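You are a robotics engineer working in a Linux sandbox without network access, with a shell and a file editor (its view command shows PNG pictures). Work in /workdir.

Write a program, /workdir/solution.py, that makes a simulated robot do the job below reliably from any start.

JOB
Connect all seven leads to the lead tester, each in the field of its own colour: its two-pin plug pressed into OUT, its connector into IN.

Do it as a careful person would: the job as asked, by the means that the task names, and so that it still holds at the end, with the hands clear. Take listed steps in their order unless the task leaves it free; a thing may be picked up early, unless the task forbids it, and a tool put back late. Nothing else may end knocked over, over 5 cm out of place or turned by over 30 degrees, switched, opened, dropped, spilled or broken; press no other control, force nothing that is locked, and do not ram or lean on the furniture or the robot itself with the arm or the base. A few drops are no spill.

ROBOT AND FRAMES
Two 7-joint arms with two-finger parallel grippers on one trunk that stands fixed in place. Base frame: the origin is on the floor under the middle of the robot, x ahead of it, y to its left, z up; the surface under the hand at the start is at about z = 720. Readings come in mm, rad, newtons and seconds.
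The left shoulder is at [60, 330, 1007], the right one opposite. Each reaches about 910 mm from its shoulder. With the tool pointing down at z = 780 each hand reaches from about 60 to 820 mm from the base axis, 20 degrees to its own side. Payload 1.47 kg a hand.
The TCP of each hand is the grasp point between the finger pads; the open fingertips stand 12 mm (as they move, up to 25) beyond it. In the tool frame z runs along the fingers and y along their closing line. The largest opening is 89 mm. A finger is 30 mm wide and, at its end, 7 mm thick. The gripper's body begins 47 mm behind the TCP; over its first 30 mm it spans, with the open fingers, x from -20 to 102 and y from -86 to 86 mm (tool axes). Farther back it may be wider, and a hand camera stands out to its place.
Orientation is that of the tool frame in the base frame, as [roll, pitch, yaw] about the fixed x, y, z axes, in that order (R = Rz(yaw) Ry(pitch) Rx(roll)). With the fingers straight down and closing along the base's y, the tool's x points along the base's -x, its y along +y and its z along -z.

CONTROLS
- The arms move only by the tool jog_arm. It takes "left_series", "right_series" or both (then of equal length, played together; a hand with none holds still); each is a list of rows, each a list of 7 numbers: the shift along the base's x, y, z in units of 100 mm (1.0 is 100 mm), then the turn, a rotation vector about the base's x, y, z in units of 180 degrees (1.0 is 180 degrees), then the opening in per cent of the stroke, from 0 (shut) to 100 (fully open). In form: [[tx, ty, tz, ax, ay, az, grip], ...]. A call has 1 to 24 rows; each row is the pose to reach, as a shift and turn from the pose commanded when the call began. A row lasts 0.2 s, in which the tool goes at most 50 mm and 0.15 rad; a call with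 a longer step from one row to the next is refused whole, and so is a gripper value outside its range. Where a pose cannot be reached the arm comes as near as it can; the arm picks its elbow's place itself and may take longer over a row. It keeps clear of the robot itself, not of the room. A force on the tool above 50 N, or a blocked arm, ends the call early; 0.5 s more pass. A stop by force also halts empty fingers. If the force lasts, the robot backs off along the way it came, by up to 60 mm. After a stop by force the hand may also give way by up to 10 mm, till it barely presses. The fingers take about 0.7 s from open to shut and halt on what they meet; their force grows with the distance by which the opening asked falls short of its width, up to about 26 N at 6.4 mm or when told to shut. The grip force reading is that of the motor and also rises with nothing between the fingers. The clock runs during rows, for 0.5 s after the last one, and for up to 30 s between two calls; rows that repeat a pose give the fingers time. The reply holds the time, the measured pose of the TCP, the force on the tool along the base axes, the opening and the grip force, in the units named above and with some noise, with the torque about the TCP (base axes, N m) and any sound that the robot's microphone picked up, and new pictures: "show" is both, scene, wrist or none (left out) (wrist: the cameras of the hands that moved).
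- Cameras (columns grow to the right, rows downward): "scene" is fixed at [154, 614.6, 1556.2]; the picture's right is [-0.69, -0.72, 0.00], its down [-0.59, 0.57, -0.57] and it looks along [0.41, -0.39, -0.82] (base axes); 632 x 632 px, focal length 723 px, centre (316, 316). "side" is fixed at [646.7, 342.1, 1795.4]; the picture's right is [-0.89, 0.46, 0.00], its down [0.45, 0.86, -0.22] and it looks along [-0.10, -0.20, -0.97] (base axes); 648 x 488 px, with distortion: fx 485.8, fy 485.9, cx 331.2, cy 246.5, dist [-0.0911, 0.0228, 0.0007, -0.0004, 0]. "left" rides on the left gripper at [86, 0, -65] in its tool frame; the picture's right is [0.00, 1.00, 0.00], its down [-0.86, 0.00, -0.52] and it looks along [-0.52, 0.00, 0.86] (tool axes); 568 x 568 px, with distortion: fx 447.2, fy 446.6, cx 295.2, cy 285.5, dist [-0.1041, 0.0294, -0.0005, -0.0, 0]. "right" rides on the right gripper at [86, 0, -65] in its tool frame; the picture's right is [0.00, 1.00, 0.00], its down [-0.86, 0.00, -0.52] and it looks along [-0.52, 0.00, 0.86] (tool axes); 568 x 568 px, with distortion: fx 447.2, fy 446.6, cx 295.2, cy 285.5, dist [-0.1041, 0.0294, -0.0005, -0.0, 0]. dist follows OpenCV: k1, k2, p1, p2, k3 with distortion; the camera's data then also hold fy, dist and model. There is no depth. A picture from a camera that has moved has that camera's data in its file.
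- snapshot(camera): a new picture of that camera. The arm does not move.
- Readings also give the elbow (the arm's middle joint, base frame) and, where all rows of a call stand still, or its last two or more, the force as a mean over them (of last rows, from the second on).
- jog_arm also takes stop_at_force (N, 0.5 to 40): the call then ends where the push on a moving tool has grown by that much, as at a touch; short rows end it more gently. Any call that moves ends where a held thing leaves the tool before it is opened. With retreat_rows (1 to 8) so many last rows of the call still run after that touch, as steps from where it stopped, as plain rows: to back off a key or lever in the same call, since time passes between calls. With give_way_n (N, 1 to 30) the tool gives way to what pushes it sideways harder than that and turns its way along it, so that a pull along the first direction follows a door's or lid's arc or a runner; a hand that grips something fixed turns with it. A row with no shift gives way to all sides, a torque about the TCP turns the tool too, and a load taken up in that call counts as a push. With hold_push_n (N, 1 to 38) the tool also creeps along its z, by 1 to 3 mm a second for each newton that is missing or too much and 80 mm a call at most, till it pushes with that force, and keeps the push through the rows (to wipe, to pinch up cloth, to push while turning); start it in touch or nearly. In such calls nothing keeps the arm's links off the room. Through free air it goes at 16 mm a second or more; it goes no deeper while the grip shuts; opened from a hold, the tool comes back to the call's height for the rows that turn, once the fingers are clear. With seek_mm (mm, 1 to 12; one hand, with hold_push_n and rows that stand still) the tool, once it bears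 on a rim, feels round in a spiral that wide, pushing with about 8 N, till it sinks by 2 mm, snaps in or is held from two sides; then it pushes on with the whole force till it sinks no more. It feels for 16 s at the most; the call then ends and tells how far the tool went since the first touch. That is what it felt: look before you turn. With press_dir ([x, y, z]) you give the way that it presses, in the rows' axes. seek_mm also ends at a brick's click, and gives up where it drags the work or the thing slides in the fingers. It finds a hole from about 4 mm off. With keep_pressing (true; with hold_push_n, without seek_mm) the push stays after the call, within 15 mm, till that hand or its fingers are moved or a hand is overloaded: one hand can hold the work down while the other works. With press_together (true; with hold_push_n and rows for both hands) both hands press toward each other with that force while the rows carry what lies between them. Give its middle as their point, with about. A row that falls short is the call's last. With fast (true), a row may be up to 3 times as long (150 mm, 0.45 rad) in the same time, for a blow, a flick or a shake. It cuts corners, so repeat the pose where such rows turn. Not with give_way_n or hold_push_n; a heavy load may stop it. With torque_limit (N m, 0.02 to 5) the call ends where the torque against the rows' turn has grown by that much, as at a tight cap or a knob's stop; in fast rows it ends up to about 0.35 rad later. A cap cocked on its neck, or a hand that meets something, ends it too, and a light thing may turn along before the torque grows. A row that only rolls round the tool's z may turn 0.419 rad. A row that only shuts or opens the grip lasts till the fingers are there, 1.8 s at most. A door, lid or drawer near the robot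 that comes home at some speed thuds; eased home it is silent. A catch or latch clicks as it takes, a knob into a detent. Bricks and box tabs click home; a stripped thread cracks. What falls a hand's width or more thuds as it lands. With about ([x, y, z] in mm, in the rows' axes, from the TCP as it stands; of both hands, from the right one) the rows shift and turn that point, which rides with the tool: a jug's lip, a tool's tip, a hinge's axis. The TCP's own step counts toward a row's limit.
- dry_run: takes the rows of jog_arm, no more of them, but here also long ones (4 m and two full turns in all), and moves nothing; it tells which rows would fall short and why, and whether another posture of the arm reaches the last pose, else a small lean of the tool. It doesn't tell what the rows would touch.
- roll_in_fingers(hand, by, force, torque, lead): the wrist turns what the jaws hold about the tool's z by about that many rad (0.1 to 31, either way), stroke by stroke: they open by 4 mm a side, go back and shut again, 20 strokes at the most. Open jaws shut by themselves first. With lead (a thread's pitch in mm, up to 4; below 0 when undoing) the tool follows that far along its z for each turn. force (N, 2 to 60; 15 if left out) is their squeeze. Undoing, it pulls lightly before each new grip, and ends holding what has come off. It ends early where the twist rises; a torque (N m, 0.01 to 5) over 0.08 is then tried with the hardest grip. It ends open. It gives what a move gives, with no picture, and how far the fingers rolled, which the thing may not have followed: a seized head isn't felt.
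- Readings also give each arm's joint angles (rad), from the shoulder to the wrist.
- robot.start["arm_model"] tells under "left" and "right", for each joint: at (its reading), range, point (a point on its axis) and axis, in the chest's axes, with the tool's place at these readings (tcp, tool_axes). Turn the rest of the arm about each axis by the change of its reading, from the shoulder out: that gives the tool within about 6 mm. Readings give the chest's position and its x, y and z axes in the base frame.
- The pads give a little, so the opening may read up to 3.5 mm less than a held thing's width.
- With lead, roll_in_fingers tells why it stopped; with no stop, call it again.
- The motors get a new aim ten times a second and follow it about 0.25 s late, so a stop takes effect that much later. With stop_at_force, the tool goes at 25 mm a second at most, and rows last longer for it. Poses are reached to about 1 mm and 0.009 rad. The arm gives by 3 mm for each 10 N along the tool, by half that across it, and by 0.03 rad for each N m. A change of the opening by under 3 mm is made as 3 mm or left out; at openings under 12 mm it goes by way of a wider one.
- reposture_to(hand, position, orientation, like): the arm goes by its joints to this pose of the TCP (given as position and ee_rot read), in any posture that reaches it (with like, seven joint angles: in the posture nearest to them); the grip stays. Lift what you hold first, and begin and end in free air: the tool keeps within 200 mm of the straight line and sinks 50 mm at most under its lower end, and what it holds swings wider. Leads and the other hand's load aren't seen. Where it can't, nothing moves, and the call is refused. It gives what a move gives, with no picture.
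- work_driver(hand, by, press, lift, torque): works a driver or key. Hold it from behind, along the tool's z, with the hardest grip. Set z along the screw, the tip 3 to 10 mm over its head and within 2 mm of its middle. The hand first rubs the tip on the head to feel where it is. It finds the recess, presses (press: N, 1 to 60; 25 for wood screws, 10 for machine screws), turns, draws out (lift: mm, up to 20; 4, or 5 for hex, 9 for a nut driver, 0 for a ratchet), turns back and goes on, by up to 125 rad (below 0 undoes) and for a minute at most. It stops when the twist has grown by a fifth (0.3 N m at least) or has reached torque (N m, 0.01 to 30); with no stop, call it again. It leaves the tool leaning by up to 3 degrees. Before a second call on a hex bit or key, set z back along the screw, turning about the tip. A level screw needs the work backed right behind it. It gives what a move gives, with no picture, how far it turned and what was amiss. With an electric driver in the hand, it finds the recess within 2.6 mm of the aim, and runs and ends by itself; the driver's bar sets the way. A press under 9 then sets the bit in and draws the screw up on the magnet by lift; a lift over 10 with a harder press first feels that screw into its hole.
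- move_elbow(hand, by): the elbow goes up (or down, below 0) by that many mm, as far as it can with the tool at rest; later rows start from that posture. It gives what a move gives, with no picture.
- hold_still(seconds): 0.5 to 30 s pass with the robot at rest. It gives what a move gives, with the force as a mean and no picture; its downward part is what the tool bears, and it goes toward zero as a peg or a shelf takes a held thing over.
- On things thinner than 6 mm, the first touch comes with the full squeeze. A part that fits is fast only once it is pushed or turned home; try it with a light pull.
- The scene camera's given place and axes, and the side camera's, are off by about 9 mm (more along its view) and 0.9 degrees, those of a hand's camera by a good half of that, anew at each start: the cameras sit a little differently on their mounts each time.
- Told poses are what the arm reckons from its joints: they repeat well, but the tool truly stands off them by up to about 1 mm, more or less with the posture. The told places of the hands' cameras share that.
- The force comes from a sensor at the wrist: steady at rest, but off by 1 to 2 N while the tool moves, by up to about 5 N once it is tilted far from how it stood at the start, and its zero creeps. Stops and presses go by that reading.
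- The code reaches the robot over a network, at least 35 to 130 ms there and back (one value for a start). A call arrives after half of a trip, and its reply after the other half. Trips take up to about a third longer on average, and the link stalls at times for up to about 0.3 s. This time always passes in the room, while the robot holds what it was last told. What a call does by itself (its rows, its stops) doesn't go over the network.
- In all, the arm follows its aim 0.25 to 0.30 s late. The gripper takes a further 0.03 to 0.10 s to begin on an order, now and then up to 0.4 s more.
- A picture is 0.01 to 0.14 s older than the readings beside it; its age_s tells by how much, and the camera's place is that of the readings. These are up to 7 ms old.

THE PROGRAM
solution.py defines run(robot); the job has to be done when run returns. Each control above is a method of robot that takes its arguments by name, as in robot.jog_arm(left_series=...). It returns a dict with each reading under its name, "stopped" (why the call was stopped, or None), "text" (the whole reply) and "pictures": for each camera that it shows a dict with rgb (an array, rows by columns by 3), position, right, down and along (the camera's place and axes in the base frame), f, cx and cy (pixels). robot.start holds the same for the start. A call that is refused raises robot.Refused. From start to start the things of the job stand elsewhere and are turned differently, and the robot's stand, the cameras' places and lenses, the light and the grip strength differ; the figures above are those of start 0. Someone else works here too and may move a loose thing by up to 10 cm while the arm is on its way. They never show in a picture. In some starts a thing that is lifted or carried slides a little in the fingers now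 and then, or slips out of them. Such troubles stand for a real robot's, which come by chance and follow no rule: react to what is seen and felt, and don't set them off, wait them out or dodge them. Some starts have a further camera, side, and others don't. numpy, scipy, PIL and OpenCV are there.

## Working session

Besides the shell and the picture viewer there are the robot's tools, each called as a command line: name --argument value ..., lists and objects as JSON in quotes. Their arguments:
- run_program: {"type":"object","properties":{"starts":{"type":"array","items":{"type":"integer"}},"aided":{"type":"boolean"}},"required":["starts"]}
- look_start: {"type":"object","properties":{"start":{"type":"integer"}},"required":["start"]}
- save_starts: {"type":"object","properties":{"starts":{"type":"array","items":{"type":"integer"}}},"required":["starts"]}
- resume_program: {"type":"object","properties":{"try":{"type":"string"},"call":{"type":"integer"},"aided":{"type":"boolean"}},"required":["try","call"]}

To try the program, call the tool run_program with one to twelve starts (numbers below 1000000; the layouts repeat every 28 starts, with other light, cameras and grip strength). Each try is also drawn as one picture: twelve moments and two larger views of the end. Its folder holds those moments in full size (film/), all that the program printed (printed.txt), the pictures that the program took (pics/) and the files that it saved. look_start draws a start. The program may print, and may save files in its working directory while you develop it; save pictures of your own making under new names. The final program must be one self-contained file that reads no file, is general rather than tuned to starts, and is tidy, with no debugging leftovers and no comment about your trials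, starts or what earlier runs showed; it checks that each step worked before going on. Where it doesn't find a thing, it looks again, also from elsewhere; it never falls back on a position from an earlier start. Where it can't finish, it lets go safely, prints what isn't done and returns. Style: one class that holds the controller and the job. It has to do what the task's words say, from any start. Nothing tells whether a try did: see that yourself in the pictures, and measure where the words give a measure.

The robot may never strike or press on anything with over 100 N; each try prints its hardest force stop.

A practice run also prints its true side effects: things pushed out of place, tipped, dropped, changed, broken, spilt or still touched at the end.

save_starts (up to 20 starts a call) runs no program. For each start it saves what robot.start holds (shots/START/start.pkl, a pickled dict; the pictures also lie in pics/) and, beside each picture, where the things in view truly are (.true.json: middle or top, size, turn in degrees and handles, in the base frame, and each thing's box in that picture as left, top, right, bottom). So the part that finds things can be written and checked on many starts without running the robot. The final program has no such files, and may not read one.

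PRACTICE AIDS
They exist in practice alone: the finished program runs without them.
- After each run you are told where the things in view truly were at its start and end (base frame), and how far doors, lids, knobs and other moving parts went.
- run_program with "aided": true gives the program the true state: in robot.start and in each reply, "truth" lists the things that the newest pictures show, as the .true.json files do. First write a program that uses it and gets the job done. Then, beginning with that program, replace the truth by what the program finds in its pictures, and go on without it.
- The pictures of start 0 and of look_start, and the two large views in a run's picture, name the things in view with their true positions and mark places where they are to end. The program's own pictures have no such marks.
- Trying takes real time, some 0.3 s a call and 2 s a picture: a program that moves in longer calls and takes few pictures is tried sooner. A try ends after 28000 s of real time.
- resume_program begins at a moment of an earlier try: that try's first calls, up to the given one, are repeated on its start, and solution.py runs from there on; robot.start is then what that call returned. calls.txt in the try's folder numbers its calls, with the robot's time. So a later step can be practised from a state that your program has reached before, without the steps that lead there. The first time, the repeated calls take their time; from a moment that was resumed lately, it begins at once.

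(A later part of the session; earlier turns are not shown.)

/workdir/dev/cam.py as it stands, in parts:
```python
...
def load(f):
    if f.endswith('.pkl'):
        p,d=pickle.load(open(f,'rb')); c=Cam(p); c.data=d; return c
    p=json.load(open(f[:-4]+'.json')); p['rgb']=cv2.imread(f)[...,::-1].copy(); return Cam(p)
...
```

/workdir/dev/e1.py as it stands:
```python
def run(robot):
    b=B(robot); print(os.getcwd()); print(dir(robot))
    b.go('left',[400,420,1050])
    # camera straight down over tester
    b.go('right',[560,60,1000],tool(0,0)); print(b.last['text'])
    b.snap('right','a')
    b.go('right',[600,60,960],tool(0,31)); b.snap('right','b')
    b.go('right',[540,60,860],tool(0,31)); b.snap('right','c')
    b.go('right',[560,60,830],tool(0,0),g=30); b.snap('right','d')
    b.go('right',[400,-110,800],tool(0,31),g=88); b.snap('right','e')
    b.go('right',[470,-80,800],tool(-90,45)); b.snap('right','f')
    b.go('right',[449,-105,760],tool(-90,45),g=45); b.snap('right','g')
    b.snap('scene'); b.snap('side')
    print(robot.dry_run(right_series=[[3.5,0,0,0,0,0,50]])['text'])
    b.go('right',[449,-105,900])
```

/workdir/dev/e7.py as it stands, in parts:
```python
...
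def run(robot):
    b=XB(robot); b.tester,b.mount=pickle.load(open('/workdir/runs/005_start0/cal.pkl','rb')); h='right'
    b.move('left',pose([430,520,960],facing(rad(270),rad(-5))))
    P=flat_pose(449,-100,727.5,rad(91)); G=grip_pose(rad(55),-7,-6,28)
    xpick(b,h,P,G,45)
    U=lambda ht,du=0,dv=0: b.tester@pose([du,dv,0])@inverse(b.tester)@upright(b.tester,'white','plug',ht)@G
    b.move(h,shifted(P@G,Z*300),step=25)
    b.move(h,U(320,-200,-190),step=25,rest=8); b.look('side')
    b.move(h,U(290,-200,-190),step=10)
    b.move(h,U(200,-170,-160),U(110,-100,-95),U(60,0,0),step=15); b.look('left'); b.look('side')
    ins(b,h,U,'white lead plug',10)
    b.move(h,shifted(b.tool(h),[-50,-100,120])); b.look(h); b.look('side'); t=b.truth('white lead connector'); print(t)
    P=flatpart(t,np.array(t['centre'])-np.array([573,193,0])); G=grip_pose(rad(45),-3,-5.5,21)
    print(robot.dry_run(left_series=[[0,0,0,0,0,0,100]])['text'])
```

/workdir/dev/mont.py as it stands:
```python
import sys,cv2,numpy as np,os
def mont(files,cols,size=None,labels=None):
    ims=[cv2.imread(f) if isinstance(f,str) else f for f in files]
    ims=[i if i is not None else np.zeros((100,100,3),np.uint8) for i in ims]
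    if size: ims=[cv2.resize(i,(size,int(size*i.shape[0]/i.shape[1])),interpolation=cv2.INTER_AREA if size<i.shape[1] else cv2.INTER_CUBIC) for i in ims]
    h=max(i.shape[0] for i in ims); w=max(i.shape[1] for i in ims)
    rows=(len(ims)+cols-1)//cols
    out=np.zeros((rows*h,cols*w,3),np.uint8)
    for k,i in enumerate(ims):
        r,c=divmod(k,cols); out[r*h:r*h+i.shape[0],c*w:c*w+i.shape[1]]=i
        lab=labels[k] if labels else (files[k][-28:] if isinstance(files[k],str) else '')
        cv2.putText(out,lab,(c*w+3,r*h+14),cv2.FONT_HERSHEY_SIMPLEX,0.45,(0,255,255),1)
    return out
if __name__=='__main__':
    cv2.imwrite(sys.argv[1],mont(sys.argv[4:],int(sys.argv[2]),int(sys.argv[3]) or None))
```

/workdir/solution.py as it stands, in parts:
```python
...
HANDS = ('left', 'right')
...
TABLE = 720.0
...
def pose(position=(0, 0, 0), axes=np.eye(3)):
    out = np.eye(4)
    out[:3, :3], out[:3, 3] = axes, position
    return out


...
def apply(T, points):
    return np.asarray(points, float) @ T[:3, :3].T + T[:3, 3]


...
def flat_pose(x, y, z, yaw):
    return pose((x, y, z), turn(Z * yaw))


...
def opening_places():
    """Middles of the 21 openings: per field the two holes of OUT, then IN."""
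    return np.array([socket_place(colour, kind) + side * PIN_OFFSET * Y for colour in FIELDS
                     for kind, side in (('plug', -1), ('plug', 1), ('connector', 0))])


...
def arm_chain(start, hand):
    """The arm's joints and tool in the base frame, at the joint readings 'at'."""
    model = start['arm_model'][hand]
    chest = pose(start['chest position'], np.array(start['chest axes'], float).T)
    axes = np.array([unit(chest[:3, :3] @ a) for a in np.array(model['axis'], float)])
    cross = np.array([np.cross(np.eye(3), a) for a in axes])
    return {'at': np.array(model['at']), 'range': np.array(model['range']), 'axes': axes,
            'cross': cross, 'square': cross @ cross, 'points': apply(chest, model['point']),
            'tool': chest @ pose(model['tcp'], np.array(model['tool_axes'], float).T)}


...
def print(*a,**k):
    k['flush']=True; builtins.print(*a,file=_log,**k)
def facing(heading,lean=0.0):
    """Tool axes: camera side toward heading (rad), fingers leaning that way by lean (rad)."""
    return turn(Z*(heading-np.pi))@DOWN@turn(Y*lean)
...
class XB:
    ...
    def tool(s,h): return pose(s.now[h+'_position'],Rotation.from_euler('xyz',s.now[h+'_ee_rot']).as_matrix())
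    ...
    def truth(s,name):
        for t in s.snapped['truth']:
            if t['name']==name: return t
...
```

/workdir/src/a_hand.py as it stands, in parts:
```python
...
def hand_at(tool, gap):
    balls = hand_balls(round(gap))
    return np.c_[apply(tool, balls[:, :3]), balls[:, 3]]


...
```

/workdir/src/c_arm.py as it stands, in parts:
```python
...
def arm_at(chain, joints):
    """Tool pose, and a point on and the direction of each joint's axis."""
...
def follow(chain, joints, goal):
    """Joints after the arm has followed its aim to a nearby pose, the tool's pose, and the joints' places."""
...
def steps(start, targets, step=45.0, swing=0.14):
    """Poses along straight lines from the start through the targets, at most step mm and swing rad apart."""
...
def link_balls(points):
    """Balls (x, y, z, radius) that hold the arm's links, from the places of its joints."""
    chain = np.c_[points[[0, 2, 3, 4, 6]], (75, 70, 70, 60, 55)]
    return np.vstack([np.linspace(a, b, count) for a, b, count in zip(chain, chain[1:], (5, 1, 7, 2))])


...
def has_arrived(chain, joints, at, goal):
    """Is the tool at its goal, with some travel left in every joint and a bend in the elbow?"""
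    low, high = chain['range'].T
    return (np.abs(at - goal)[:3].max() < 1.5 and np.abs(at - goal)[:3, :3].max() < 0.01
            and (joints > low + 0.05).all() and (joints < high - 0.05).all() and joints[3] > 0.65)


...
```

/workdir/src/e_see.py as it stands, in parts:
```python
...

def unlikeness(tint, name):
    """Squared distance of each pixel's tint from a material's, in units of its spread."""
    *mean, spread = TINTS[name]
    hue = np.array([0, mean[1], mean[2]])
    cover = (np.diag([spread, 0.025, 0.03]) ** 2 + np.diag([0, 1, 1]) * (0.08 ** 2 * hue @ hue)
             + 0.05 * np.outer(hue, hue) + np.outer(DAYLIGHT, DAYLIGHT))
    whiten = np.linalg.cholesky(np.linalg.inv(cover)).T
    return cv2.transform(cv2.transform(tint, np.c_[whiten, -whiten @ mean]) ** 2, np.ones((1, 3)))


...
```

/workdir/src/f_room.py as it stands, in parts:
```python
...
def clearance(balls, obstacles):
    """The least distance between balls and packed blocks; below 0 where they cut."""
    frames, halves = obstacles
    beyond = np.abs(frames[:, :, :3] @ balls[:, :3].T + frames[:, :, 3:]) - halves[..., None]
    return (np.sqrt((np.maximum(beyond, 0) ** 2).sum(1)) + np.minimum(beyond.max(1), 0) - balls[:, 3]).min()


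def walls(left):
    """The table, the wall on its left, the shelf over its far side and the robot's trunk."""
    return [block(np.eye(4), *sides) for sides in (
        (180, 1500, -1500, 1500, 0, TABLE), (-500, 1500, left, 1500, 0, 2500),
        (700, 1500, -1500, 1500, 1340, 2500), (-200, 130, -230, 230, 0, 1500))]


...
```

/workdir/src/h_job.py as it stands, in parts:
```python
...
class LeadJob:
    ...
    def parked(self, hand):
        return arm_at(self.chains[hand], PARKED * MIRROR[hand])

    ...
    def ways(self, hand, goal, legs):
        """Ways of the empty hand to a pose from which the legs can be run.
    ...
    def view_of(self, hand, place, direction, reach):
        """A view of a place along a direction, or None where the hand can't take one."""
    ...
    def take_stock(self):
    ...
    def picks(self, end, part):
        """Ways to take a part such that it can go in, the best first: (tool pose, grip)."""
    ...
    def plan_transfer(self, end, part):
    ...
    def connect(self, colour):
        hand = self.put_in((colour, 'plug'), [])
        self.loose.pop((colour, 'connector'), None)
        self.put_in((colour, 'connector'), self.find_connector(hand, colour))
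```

```bash
cd /workdir; cat > dev/xdev.py <<'E'

import time,pickle,builtins,traceback,os
_log=open('log.txt','w')
np.set_printoptions(precision=1,suppress=True,linewidth=250)
def log(*a): builtins.print(*a,file=_log,flush=True)
def P(T): return f"{T[:3,3]} x={np.round(T[:3,0]*100).astype(int)} z={np.round(T[:3,2]*100).astype(int)}"
def brief(a):
    if isinstance(a,np.ndarray) and a.shape==(4,4): return '<'+P(a)+'>'
    if isinstance(a,dict):
        if 'likeness' in a: return f"fit(like={a['likeness']:.2f} score={a['score']:.0f} lying={a['lying']} {P(a['pose'])})"
        return 'view' if 'rgb' in a else 'dict'
    if isinstance(a,(list,tuple)):
        if len(a) and isinstance(a[0],tuple) and len(a[0])==3 and isinstance(a[0][0],list): return 'legs'
        return '('+','.join(map(brief,a))+')'
    if isinstance(a,float): return f'{a:.2f}'
    return str(a)
class Spy:
    def __init__(s,robot,n=0): s.r=robot; s.n=n; s.start=robot.start; s.Refused=robot.Refused; s.truth={}; s.t0=time.time()
    def __getattr__(s,name):
        def call(**kw):
            t=time.time(); s.n+=1
            try: r=getattr(s.r,name)(**kw)
            except s.r.Refused as e: log(f'#{s.n} {name} REFUSED {e}'); raise
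            if r.get('truth'): s.truth={x['name']:x for x in r['truth']}
            h=kw.get('hand') or ('left' if 'left_series' in kw else 'right' if 'right_series' in kw else None)
            if h and name!='dry_run':
                extra=[l for l in r['text'].split('\n') if not l.startswith(('left','right','chest','time_s'))]
                log(f"    #{s.n} {name[:3]} {h[0]} n={len(kw.get(h+'_series',[]))} t={r['time_s']:.0f} real={time.time()-t:.1f}/{time.time()-s.t0:.0f} p={r[h+'_position']} F={r[h+'_ft_force']} gap={r[h+'_finger_gap']} q={r[h+'_joint angles']}",*extra)
            return r
        return call
def traced(cls,*names):
    for name in names:
        def wrap(f,name=name):
            def g(s,*a,**k):
                log(f'>{name}',*map(brief,a)); t=time.time()
                try: r=f(s,*a,**k)
                except Setback as e: log(f'<{name} SETBACK {e}'); raise
                if r is not None: log(f'<{name}',brief(r),f'[{time.time()-t:.1f}s]')
                return r
            return g
        if hasattr(cls,name): setattr(cls,name,wrap(getattr(cls,name)))
_look=LeadJob.look
def look(s,hand):
    v=_look(s,hand); n=s.robot.n
    pickle.dump({**{k:v[k] for k in ('rgb','outside','told','pose','hand','tool','gap')},'truth':list(s.robot.truth.values()),'tester':s.tester,'white':s.whites.get(hand)},open(f'v{n:03d}_{hand[0]}.pkl','wb'))
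    c=getattr(s,'_colour',None)
    log(f'    #{n} look {hand}',*[f"{k}:{t['centre']} yaw {t['yaw']} tilt {t.get('tilt')}" for k in ('plug','connector') for t in [s.robot.truth.get(f'{c} lead {k}')] if t])
    return v
LeadJob.look=look
SKIP=('robot','now','chains')
def keep(s): pickle.dump({k:v for k,v in vars(s).items() if k not in SKIP},open(f'state{s.robot.n:03d}.pkl','wb')); log(f'STATE {s.robot.n}')
_put=LeadJob.put_in
def put_in(s,end,*a,**k):
    s._colour=end[0]; keep(s); return _put(s,end,*a,**k)
LeadJob.put_in=put_in
exec(open('/workdir/dev/trace.py').read())
def resumed(robot,d,n):
    j=LeadJob(Spy(robot,n)); vars(j).update(pickle.load(open(f'/workdir/runs/{d}/state{n:03d}.pkl','rb')))
    j.chains={h:arm_chain(pickle.load(open(f"/workdir/shots/{int(d.split('start')[1])%28}/start.pkl",'rb')) if 'arm_model' not in robot.start else robot.start,h) for h in HANDS}
    return j
def stock(j):
    log('tester',P(j.tester),{h:brief(m) for h,m in j.mounts.items()})
    for e,p in j.loose.items(): log(e,P(p))
E
cat > dev/trace.py <<'E'
traced(LeadJob,'fit_near','find_connector','plan_transfer','take','press_in','put_in','take_stock')
E
cat > dev/mk.sh <<'E'
cat src/[a-m]*.py dev/xdev.py $1 > solution.py
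E
cat > dev/e9.py <<'E'
def run(robot):
    j=LeadJob(Spy(robot))
    try:
        j.take_stock(); stock(j)
        for c in ('black','white','blue','green'):
            j.connect(c)
            j.view_of('left' if j.tool('left')[0,3]>j.tool('right')[0,3] else 'right',apply(j.tester,(-30,0,60)),(0.8,0,-1),420)
            j.robot.snapshot(camera='scene')
    except Exception: log(traceback.format_exc())
E
sh dev/mk.sh dev/e9.py; cat > dev/k2.py <<'E'
import sys; sys.path.insert(0,'dev')
from lib import *
import time
class R:
    start=pickle.load(open('shots/0/start.pkl','rb'))
j=LeadJob(R)
j.tester,j.mounts=pickle.load(open('runs/005_start0/cal.pkl','rb'))
for h in HANDS:
    print(j.parked(h)[0])
    for x, y, lean in ((380, 300, 0), (520, 290, -0.17), (520, 60, -0.17), (370, 60, 0)):
        t=time.time(); g=pose((x, SIDE[h] * y + (40 if y < 100 else 0), 1060), facing(np.pi + SIDE[h] * 0.44, lean))
        print(h,x,y,[(len(a),b) for a,b in j.ways(h,g,[])],time.time()-t)
for c,P in (('white',flat_pose(449,-100,727.5,np.radians(91))),('black',flat_pose(604,-115,727.5,np.radians(91))),('blue',flat_pose(403,397,727.5,np.radians(-57)))):
    t=time.time(); print(len(j.picks((c,'plug'),P))); r=j.plan_transfer((c,'plug'),P); print(c,r and r[:3],time.time()-t)
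E
python3 dev/k2.py
```

```text
[[  -0.63    0.77    0.09  353.69]
 [   0.78    0.63   -0.    315.52]
 [  -0.06    0.07   -1.   1093.45]
 [   0.      0.      0.      1.  ]]
left 380 300 [(1, None), (3, None), (3, array([ 0.43, -0.56, -0.26,  2.27, -0.14,  1.42, -2.47])), (3, array([ 0.15, -0.54, -0.04,  2.27, -0.02,  1.41, -2.59]))] 0.022327661514282227
left 520 290 [(1, None), (3, None), (3, array([-0.12, -0.18,  0.23,  2.01, -0.05,  1.17, -2.58])), (3, array([ 0.54, -0.19, -0.37,  2.  , -0.18,  1.18, -2.48])), (3, array([ 0.87, -0.23, -0.66,  2.  , -0.26,  1.2 , -2.41]))] 0.01596689224243164
left 520 60 [] 0.01779937744140625
left 370 60 [(1, None), (3, None)] 0.01789379119873047
[[  -0.63    0.77    0.09  354.01]
 [   0.78    0.63   -0.   -344.45]
 [  -0.06    0.07   -1.   1093.47]
 [   0.      0.      0.      1.  ]]
right 380 300 [(3, array([ 0.25, -0.54, -0.12,  2.27, -0.06,  1.41, -2.54])), (3, array([ 0.92, -0.69, -0.59,  2.25, -0.36,  1.49, -2.23])), (3, array([ 0.86, -0.66, -0.55,  2.26, -0.33,  1.48, -2.26]))] 0.010045051574707031
right 520 290 [(3, array([ 0.25, -0.18, -0.11,  2.  , -0.12,  1.17, -2.52])), (3, array([ 0.89, -0.23, -0.68,  2.  , -0.27,  1.2 , -2.41])), (3, array([ 1.53, -0.54, -1.11,  1.97, -0.63,  1.36, -2.13]))] 0.009760141372680664
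right 520 60 [(3, array([-0.26,  0.37,  1.13,  1.54, -0.5 ,  1.4 , -1.79]))] 0.008628129959106445
right 370 60 [(3, array([ 1.92, -0.28, -0.99,  1.92, -0.24,  1.38, -1.71]))] 0.009932756423950195
4
white None 0.2893989086151123
4
black None 0.3125574588775635
0
blue None 0.01899409294128418
```

```bash
cd /workdir; cat > dev/why.py <<'E'
WHY=[]
def rehearse(chain, joints, legs):
    start = arm_at(chain, joints)[0]
    for li,(targets, gap, obstacles) in enumerate(legs):
        for si,goal in enumerate(steps(start, targets)):
            before = joints
            joints, at, points = follow(chain, joints, goal)
            if not has_arrived(chain, joints, at, goal): WHY.append(f'leg{li}.{si} reach {goal[:3,3].round()} q={joints.round(2).tolist()} err={np.abs(at-goal)[:3].max():.1f}'); return None
            if np.abs(joints - before).max() > 0.5: WHY.append(f'leg{li}.{si} jump {goal[:3,3].round()} q={joints.round(2).tolist()}'); return None
            balls=np.vstack([hand_at(goal, gap), link_balls(points)])
            if clearance(balls, obstacles) < 0:
                k=int(np.argmin([clearance(balls,(obstacles[0][i:i+1],obstacles[1][i:i+1])) for i in range(len(obstacles[0]))]))
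                b=int(np.argmin([clearance(balls[i:i+1],(obstacles[0][k:k+1],obstacles[1][k:k+1])) for i in range(len(balls))]))
                F=obstacles[0][k]; WHY.append(f'leg{li}.{si} touch {goal[:3,3].round()} block{k} at {(-F[:,:3].T@F[:,3]).round()} half {obstacles[1][k].round()} ball{b}/{len(balls)} {balls[b].round()} by {clearance(balls, obstacles):.1f}'); return None
        start = targets[-1]
    WHY.append('ok')
    return joints
E
cat > dev/k2.py <<'E'
import sys; sys.path.insert(0,'dev')
import lib
from lib import *
exec(open('dev/why.py').read(),vars(lib)); WHY=lib.WHY
import time
class R:
    start=pickle.load(open('shots/0/start.pkl','rb'))
j=LeadJob(R)
j.tester,j.mounts=pickle.load(open('runs/005_start0/cal.pkl','rb'))
for h,x,y,lean in (('left',520,60,-0.17),('right',380,300,0)):
    g=pose((x, SIDE[h] * y + (40 if y < 100 else 0), 1060), facing(np.pi + SIDE[h] * 0.44, lean))
    list(j.ways(h,g,[])); print('\n'.join(WHY)); WHY.clear(); print()
for c,P in (('white',flat_pose(449,-100,727.5,np.radians(91))),):
    t=time.time(); print([(p[:3,2].round(2),g[:3,3].round(1)) for p,g in j.picks((c,'plug'),P)]); r=j.plan_transfer((c,'plug'),P); print(c,r and r[:3],time.time()-t)
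    print('\n'.join(WHY[:16])); WHY.clear()
E
python3 dev/k2.py
```

```text
leg0.3 touch [ 520.  100. 1060.] block3 at [-35.   0. 750.] half [165. 230. 750.] ball251/259 [ 162.  264. 1298.   68.] by -21.8
leg1.3 touch [ 520.  100. 1060.] block3 at [-35.   0. 750.] half [165. 230. 750.] ball251/259 [ 162.  264. 1298.   68.] by -21.8
leg0.0 touch [ 520.  100. 1060.] block3 at [-35.   0. 750.] half [165. 230. 750.] ball251/259 [ 167.  273. 1298.   68.] by -12.0
leg0.0 touch [ 520.  100. 1060.] block3 at [-35.   0. 750.] half [165. 230. 750.] ball251/259 [ 173.  283. 1297.   68.] by -0.0
leg0.0 touch [ 520.  100. 1060.] block3 at [-35.   0. 750.] half [165. 230. 750.] ball251/259 [ 164.  268. 1298.   68.] by -17.2
leg0.0 touch [ 520.  100. 1060.] block3 at [-35.   0. 750.] half [165. 230. 750.] ball248/259 [  13.  139. 1224.   70.] by -161.3
leg0.0 touch [ 520.  100. 1060.] block3 at [-35.   0. 750.] half [165. 230. 750.] ball251/259 [ 162.  264. 1298.   68.] by -21.8

leg0.0 touch [ 483. -138. 1026.] block3 at [-35.   0. 750.] half [165. 230. 750.] ball251/259 [ 147. -286. 1297.   68.] by -9.9
leg0.0 touch [ 504. -106. 1019.] block3 at [-35.   0. 750.] half [165. 230. 750.] ball251/259 [ 179. -276. 1291.   68.] by -0.7
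ok
ok
leg0.0 touch [ 380. -300. 1060.] block3 at [-35.   0. 750.] half [165. 230. 750.] ball250/259 [ -44. -260. 1277.   70.] by -39.8
ok
leg0.0 touch [ 380. -300. 1060.] block3 at [-35.   0. 750.] half [165. 230. 750.] ball250/259 [ -46. -295. 1283.   70.] by -4.9

[(array([-0.02,  0.87, -0.5 ]), array([-22. ,   0. ,  19.4])), (array([-0.01,  0.79, -0.62]), array([-21.8,   0. ,  21.1])), (array([-0.01,  0.69, -0.72]), array([-21. ,   0. ,  22.2])), (array([-0.01,  0.59, -0.81]), array([-19.7,   0. ,  22.9]))]
white None 0.569767951965332
leg0.2 touch [ 416.  143. 1026.] block3 at [-35.   0. 750.] half [165. 230. 750.] ball251/259 [ 148.  291. 1299.   68.] by -5.0
leg1.3 touch [ 401.  147. 1069.] block3 at [-35.   0. 750.] half [165. 230. 750.] ball251/259 [ 147.  283. 1305.   68.] by -12.9
leg0.0 reach [399. -37. 989.] q=[0.94, 1.08, 0.49, 0.58, -0.95, 2.5, 2.53] err=0.1
leg0.0 reach [399. -37. 989.] q=[0.88, 1.13, 0.79, 0.55, -1.19, 2.58, 2.57] err=0.1
leg0.0 reach [399. -37. 989.] q=[1.11, 1.03, -0.08, 0.63, -0.56, 2.37, 2.4] err=0.1
leg0.0 touch [399. -37. 989.] block3 at [-35.   0. 750.] half [165. 230. 750.] ball247/259 [  95.  131. 1094.   71.] by -106.5
leg0.0 touch [399. -37. 989.] block3 at [-35.   0. 750.] half [165. 230. 750.] ball246/259 [  97.  208. 1078.   72.] by -94.8
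leg2.8 touch [426. -16. 858.] block3 at [-35.   0. 750.] half [165. 230. 750.] ball235/243 [ 173. -272. 1257.   68.] by -8.7
leg0.0 touch [ 504. -106. 1019.] block3 at [-35.   0. 750.] half [165. 230. 750.] ball251/259 [ 179. -276. 1291.   68.] by -0.7
leg2.6 touch [433. -51. 854.] block3 at [-35.   0. 750.] half [165. 230. 750.] ball234/243 [ 139. -298. 1292.   70.] by -1.4
leg0.3 touch [ 449. -122.  858.] block3 at [-35.   0. 750.] half [165. 230. 750.] ball248/259 [ 109. -284. 1292.   70.] by -15.7
leg2.9 touch [422.   2. 860.] block3 at [-35.   0. 750.] half [165. 230. 750.] ball235/243 [ 175. -272. 1256.   68.] by -7.4
leg2.12 reach [410.  55. 866.] q=[3.04, -0.22, -2.24, 2.31, -0.05, 0.37, -1.89] err=0.1
leg0.2 touch [ 449. -122.  900.] block3 at [-35.   0. 750.] half [165. 230. 750.] ball250/259 [ 130. -258. 1287.   70.] by -41.9
leg0.3 touch [ 420.  116. 1005.] block3 at [-35.   0. 750.] half [165. 230. 750.] ball251/259 [ 155.  254. 1292.   68.] by -33.1
leg1.3 touch [ 402.  145. 1069.] block3 at [-35.   0. 750.] half [165. 230. 750.] ball251/259 [ 144.  293. 1306.   68.] by -3.8
```

```bash
cd /workdir; ls runs/010_start0/film | head -20; python3 - <<'E'
import cv2,glob,numpy as np
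fs=sorted(glob.glob('/workdir/runs/010_start0/film/*'))
a=[cv2.resize(cv2.imread(f),(600,450)) for f in fs[-2:]]
b=[cv2.resize(cv2.imread(f'/workdir/shots/{s}/pics/000_side.png'),(600,450)) for s in (0,)]+[cv2.resize(cv2.imread(fs[0]),(600,450))]
cv2.imwrite('/workdir/view/a.png',np.vstack([np.hstack(a),np.hstack(b)]))
E
```

```text
00_0s.png
01_6s.png
02_13s.png
03_18s.png
04_24s.png
05_32s.png
06_32s.png
07_39s.png
08_46s.png
09_55s.png
10_67s.png
11_69s.png
```

View /workdir/view/a.png

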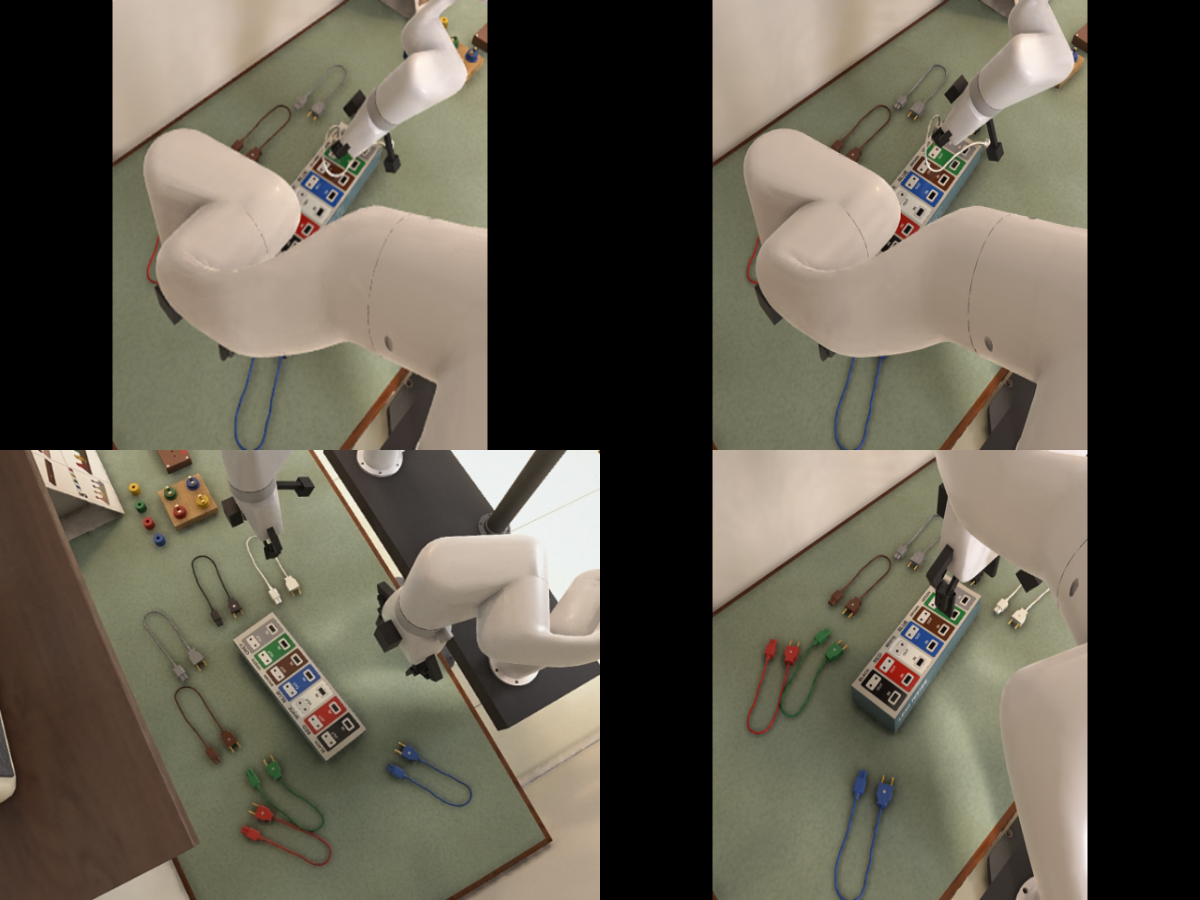

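```bash
cd /workdir; python3 - <<'E'
s=open('/workdir/src/f_room.py').read()
s=s.replace("(180, 1500, -1500, 1500, 0, TABLE)","(-200, 1500, -1500, 1500, 0, TABLE)").replace("(-200, 130, -230, 230, 0, 1500)","(-200, -20, -70, 70, 0, 1800)").replace("the robot's trunk","the robot's mast")
open('/workdir/src/f_room.py','w').write(s)
E
python3 dev/k2.py; sh dev/mk.sh dev/e9.py
```

```text
ok
ok
ok
ok
ok
ok
ok

ok
ok
ok
ok
ok
ok
ok

[(array([-0.02,  0.87, -0.5 ]), array([-22. ,   0. ,  19.4])), (array([-0.01,  0.79, -0.62]), array([-21.8,   0. ,  21.1])), (array([-0.01,  0.69, -0.72]), array([-21. ,   0. ,  22.2])), (array([-0.01,  0.59, -0.81]), array([-19.7,   0. ,  22.9]))]
white ('right', array([[  -0.01,    1.  ,   -0.02,  449.38],
       [   0.5 ,    0.02,    0.87, -121.95],
       [   0.87,    0.  ,   -0.5 ,  746.88],
       [   0.  ,    0.  ,    0.  ,    1.  ]]), array([[  0.5 ,   0.  ,   0.87, -21.95],
       [  0.  ,  -1.  ,   0.  ,   0.  ],
       [  0.87,   0.  ,  -0.5 ,  19.38],
       [  0.  ,   0.  ,   0.  ,   1.  ]])) 0.08500409126281738
leg0.4 jump [423.  90. 984.] q=[0.54, 0.21, 0.15, 1.71, -0.18, 1.63, -2.97]
leg1.4 jump [ 400.  129. 1064.] q=[2.6, -0.16, -1.86, 1.68, -0.28, 1.84, -2.93]
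leg0.0 reach [399. -37. 989.] q=[0.94, 1.08, 0.49, 0.58, -0.95, 2.5, 2.53] err=0.1
leg0.0 reach [399. -37. 989.] q=[0.88, 1.13, 0.79, 0.55, -1.19, 2.58, 2.57] err=0.1
leg0.0 reach [399. -37. 989.] q=[1.11, 1.03, -0.08, 0.63, -0.56, 2.37, 2.4] err=0.1
leg0.0 touch [399. -37. 989.] block4 at [ 330. -323. 1171.] half [ 88.  95. 110.] ball256/259 [ 337. -233. 1146.   60.] by -80.7
leg0.0 touch [399. -37. 989.] block4 at [ 330. -323. 1171.] half [ 88.  95. 110.] ball256/259 [ 344. -228. 1154.   60.] by -81.5
ok
```

run_program --starts '[0]' --aided true

```text
start 0: the program ran to its end; ended at 50 s after 37 calls; force stops 0; side effects: none; picture: runs/011_start0/film.png
truly, at the start (base frame, mm): black lead middle [629.0, -224.0, 723.0]; black lead plug middle [604.0, -115.0, 727.0], turned 0.0 degrees; black lead connector middle [656.0, -117.0, 727.0], turned 0.0 degrees; red lead middle [720.0, 462.0, 723.0]; red lead plug middle [767.0, 360.0, 727.0], turned -142.0 degrees; red lead connector middle [806.0, 393.0, 727.0], turned -142.0 degrees; white lead middle [477.0, -208.0, 723.0]; white lead plug middle [449.0, -100.0, 727.0], turned 1.0 degrees; white lead connector middle [501.0, -101.0, 727.0], turned 1.0 degrees; blue lead middle [368.0, 503.0, 723.0]; blue lead plug middle [403.0, 397.0, 727.0], turned -148.0 degrees; blue lead connector middle [447.0, 426.0, 727.0], turned -148.0 degrees; brown lead middle [802.0, 78.0, 723.0]; brown lead plug middle [758.0, 181.0, 727.0], turned 10.0 degrees; brown lead connector middle [809.0, 188.0, 727.0], turned 10.0 degrees; green lead middle [695.0, 386.0, 723.0]
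truly, at the end (base frame, mm): black lead middle [629.0, -224.0, 723.0]; black lead plug middle [604.0, -115.0, 727.0], turned 0.0 degrees; black lead connector middle [656.0, -117.0, 727.0], turned 0.0 degrees; red lead middle [720.0, 462.0, 723.0]; red lead plug middle [767.0, 360.0, 727.0], turned -142.0 degrees; red lead connector middle [806.0, 393.0, 727.0], turned -142.0 degrees; white lead middle [477.0, -208.0, 723.0]; white lead plug middle [449.0, -100.0, 727.0], turned 1.0 degrees; white lead connector middle [501.0, -101.0, 727.0], turned 1.0 degrees; blue lead middle [368.0, 503.0, 723.0]; blue lead plug middle [403.0, 397.0, 727.0], turned -148.0 degrees; blue lead connector middle [447.0, 426.0, 727.0], turned -148.0 degrees; brown lead middle [802.0, 78.0, 723.0]; brown lead plug middle [758.0, 181.0, 727.0], turned 10.0 degrees; brown lead connector middle [809.0, 188.0, 727.0], turned 10.0 degrees; green lead middle [695.0, 386.0, 723.0]
```

```bash
cd /workdir; cut -c1-260 runs/011_start0/log.txt
```

```text
>take_stock
    #1 rep r n=0 t=2 real=0.5/0 p=[353.9, -345.1, 1093.3] F=[-0.1, -0.1, 0.1] gap=88.9 q=[-0.052, -0.703, 0.0, 2.304, 0.002, 1.447, -2.302]
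    #2 jog l n=4 t=3 real=0.4/1 p=[379.3, 299.9, 1060.0] F=[0.2, -0.3, 0.3] gap=88.9 q=[0.916, -0.686, -0.585, 2.255, -0.358, 1.494, -2.231]
    #3 look left
    #4 jog l n=4 t=5 real=0.4/2 p=[521.3, 291.4, 1060.8] F=[0.4, 0.3, -0.2] gap=88.9 q=[1.019, -0.257, -0.796, 1.99, -0.305, 1.215, -2.382]
    #5 look left
    #6 jog l n=5 t=6 real=0.4/3 p=[519.7, 99.3, 1059.5] F=[-0.1, 0.4, -0.1] gap=88.9 q=[1.122, 0.044, -0.609, 1.765, -0.124, 1.244, -2.152]
    #7 look left
    #8 jog l n=4 t=8 real=0.4/4 p=[369.7, 99.7, 1059.2] F=[0.3, -0.1, 0.0] gap=88.9 q=[1.244, -0.372, -0.503, 2.096, -0.18, 1.377, -1.895]
    #9 look left
    #10 rep l n=0 t=14 real=1.4/6 p=[353.6, 315.4, 1093.6] F=[-0.2, -0.1, 0.0] gap=88.9 q=[0.028, -0.7, 0.016, 2.299, 0.009, 1.452, 2.295]
    #11 jog r n=4 t=15 real=0.5/6 p=[380.7, -300.3, 1060.1] F=[-0.1, 0.1, 0.4] gap=88.9 q=[0.105, -0.534, -0.005, 2.267, -0.009, 1.412, -2.599]
    #12 look right
    #13 jog r n=4 t=16 real=0.4/7 p=[519.8, -289.6, 1060.0] F=[-0.1, -0.1, -0.1] gap=88.9 q=[0.11, -0.178, 0.016, 2.004, -0.091, 1.173, -2.545]
    #14 look right
    #15 jog r n=6 t=19 real=0.7/9 p=[520.3, -21.4, 1059.7] F=[0.1, -0.2, 0.1] gap=88.9 q=[0.379, 0.195, 0.309, 1.569, -0.218, 1.312, -1.972]
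    #16 look right
    #17 jog r n=4 t=21 real=0.5/10 p=[369.7, -18.3, 1059.7] F=[-0.2, 0.0, 0.2] gap=88.9 q=[0.407, -0.143, 0.356, 1.918, 0.047, 1.36, -1.957]
    #18 look right
    #19 jog r n=6 t=25 real=0.8/12 p=[566.8, 74.2, 955.9] F=[-0.2, 0.0, 0.0] gap=88.9 q=[0.466, 0.682, 0.335, 1.14, -0.213, 1.351, -2.19]
    #20 look right
    #21 jog r n=5 t=27 real=0.6/13 p=[514.2, 84.9, 885.6] F=[0.5, -1.1, -1.1] gap=88.9 q=[0.764, 0.419, 0.126, 1.854, -0.908, 0.764, -1.445]
    #22 look right
    #23 jog r n=10 t=30 real=0.7/14 p=[602.3, 16.7, 879.2] F=[0.1, 0.5, -0.4] gap=88.9 q=[0.169, 0.735, 0.375, 1.344, 0.213, 1.127, -1.73]
    #24 look right
    #25 jog r n=6 t=32 real=0.5/16 p=[551.6, -26.0, 830.9] F=[1.7, -0.4, -2.5] gap=88.9 q=[-0.286, 0.539, 0.742, 2.098, 1.169, 0.435, -2.138]
    #26 look right
    #27 jog r n=5 t=34 real=0.4/17 p=[551.6, -26.0, 1024.1] F=[1.9, -0.5, -2.8] gap=88.9 q=[-0.349, 0.099, 0.719, 2.023, 0.995, 0.817, -1.674]
    #28 rep r n=0 t=36 real=0.5/17 p=[353.9, -344.8, 1093.1] F=[-0.3, -0.2, 0.1] gap=88.9 q=[-0.052, -0.698, -0.002, 2.3, 0.003, 1.45, -2.304]
    #29 rep l n=0 t=42 real=1.6/19 p=[542.1, 211.6, 1017.2] F=[0.1, -0.2, -0.1] gap=88.9 q=[0.127, 0.065, 0.117, 1.82, -0.007, 1.258, -2.719]
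    #30 jog l n=2 t=43 real=0.5/19 p=[542.3, 212.6, 954.7] F=[0.3, -0.5, 0.2] gap=88.9 q=[0.126, 0.101, 0.117, 1.957, -0.014, 1.086, -2.716]
    #31 look left
    #32 jog l n=5 t=45 real=0.5/20 p=[489.2, 203.0, 885.8] F=[-0.2, 0.0, -0.2] gap=88.9 q=[-0.192, -0.168, 0.461, 2.628, -1.059, 0.209, -1.689]
    #33 look left
    #34 jog l n=10 t=48 real=0.6/22 p=[579.3, 271.4, 878.9] F=[0.0, -0.5, 0.2] gap=88.9 q=[-0.195, 0.443, 0.185, 1.726, 0.309, 1.227, -2.26]
    #35 look left
    #36 jog l n=6 t=50 real=0.5/23 p=[527.5, 312.7, 831.8] F=[-0.1, -0.4, -0.2] gap=88.9 q=[-0.469, 0.34, 0.176, 2.182, 0.983, 1.045, -2.396]
    #37 look left
tester [581.  145.9 774.9] x=[99 17  0] z=[  0   0 100] {'left': '<[-3.4 -6.5  7.8] x=[100   0   0] z=[  0   0 100]>', 'right': '<[ -3.5   1.7 -10.8] x=[100   0  -1] z=[  1   0 100]>'}
('grey', 'plug') [744.6 -38.  727.5] x=[-17  99   0] z=[  0   0 100]
('grey', 'connector') [795.5 -29.9 727. ] x=[-18  98   0] z=[  0   0 100]
('green', 'plug') [698.3 281.8 727.5] x=[   7 -100    0] z=[  0   0 100]
('green', 'connector') [749.3 286.  727. ] x=[   6 -100    0] z=[  0   0 100]
('brown', 'plug') [758.1 180.5 727.5] x=[-14  99   0] z=[  0   0 100]
('brown', 'connector') [808.7 187.1 727. ] x=[-17  99   0] z=[  0   0 100]
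('blue', 'plug') [404.  398.4 727.5] x=[ 53 -85   0] z=[  0   0 100]
('blue', 'connector') [446.7 427.1 727. ] x=[ 52 -85   0] z=[  0   0 100]
('white', 'plug') [448.2 -99.8 727.5] x=[ -2 100   0] z=[  0   0 100]
('white', 'connector') [ 500.1 -100.8  727. ] x=[ -2 100   0] z=[  0   0 100]
('red', 'plug') [767.5 359.2 727.5] x=[ 63 -78   0] z=[  0   0 100]
('red', 'connector') [806.3 393.1 727. ] x=[ 62 -78   0] z=[  0   0 100]
('black', 'plug') [ 603.5 -114.1  727.5] x=[  1 100   0] z=[  0   0 100]
('black', 'connector') [ 655.1 -116.7  727. ] x=[  0 100   0] z=[  0   0 100]
>put_in (black,plug) ()
STATE 37
>plan_transfer (black,plug) <[ 603.5 -114.1  727.5] x=[  1 100   0] z=[  0   0 100]>
<put_in SETBACK no way
Traceback (most recent call last):
  File "solution.py", line 1190, in run
    j.connect(c)
    ~~~~~~~~~^^^
  File "solution.py", line 1119, in connect
    hand = self.put_in((colour, 'plug'), [])
  File "solution.py", line 1157, in g
    try: r=f(s,*a,**k)
           ~^^^^^^^^^^
  File "solution.py", line 1175, in put_in
    s._colour=end[0]; keep(s); return _put(s,end,*a,**k)
                                      ~~~~^^^^^^^^^^^^^^
  File "solution.py", line 1107, in put_in
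    raise Setback('no way')
<run_path>.Setback: no way
```

```bash
cd /workdir; cat > dev/e9.py <<'E'
def run(robot):
    j=resumed(robot,'011_start0',37)
    for c in ('white','blue','green'):
        try:
            j.connect(c)
            j.view_of('left' if j.tool('left')[0,3]>j.tool('right')[0,3] else 'right',apply(j.tester,(-30,0,60)),(0.8,0,-1),420)
        except Exception: log(traceback.format_exc())
E
sh dev/mk.sh dev/e9.py; cat > dev/vw.py <<'E'
import sys; sys.path.insert(0,'/workdir/dev')
import pickle,glob,os,cv2
from mont import mont
d=sys.argv[1]; cols=int(sys.argv[2]); size=int(sys.argv[3])
fs=sorted(glob.glob(d+'/v*.pkl'))
if len(sys.argv)>4:
    sel=[]
    for a in sys.argv[4:]:
        if a[0].isdigit():
            lo,hi=(a.split('-')+[a])[:2]; sel+=[f for f in fs if int(lo)<=int(os.path.basename(f)[1:].split('_')[0])<=int(hi)]
        else: sel+=[f for f in fs if a in os.path.basename(f)]
    fs=sel
import numpy as np
def im(f):
    a=pickle.load(open(f,'rb'))['rgb']; return (255*(a/255.)**0.8).astype(np.uint8)[...,::-1].copy()
cv2.imwrite('/workdir/view/a.png',mont([im(f) for f in fs],cols,size,[os.path.basename(f)[:-4] for f in fs]))
E
```

```text
(no output)
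```

resume_program --try "011_start0" --call 37 --aided true

```text
start 0: the program ran to its end; ended at 200 s after 93 calls; force stops 0; side effects: none; picture: runs/012_start0/film.png
truly, at the start (base frame, mm): black lead middle [629.0, -224.0, 723.0]; black lead plug middle [604.0, -115.0, 727.0], turned 0.0 degrees; black lead connector middle [656.0, -117.0, 727.0], turned 0.0 degrees; red lead middle [720.0, 462.0, 723.0]; red lead plug middle [767.0, 360.0, 727.0], turned -142.0 degrees; red lead connector middle [806.0, 393.0, 727.0], turned -142.0 degrees; white lead middle [477.0, -208.0, 723.0]; white lead plug middle [449.0, -100.0, 727.0], turned 1.0 degrees; white lead connector middle [501.0, -101.0, 727.0], turned 1.0 degrees; blue lead middle [368.0, 503.0, 723.0]; blue lead plug middle [403.0, 397.0, 727.0], turned -148.0 degrees; blue lead connector middle [447.0, 426.0, 727.0], turned -148.0 degrees; brown lead middle [802.0, 78.0, 723.0]; brown lead plug middle [758.0, 181.0, 727.0], turned 10.0 degrees; brown lead connector middle [809.0, 188.0, 727.0], turned 10.0 degrees; green lead middle [695.0, 386.0, 723.0]
truly, at the end (base frame, mm): black lead middle [629.0, -224.0, 723.0]; black lead plug middle [604.0, -115.0, 727.0], turned 0.0 degrees; black lead connector middle [656.0, -117.0, 727.0], turned 0.0 degrees; red lead middle [720.0, 462.0, 723.0]; red lead plug middle [767.0, 360.0, 727.0], turned -142.0 degrees; red lead connector middle [806.0, 393.0, 727.0], turned -142.0 degrees; white lead middle [599.0, 198.0, 835.0]; white lead plug middle [573.0, 193.0, 785.0], turned 100.0 degrees; white lead connector middle [518.0, 183.0, 787.0], turned -80.0 degrees; blue lead middle [504.0, 220.0, 791.0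]; blue lead plug middle [581.0, 145.0, 785.0], turned 100.0 degrees; blue lead connector middle [469.0, 367.0, 730.0], turned -4.0 degrees; brown lead middle [802.0, 78.0, 723.0]; brown lead plug middle [758.0, 181.0, 727.0], turned 10.0 degrees; brown lead connector middle [809.0, 188.0, 727.0], turned 10.0 degrees; green lead middle [519.0, 120.0, 781.0]
```

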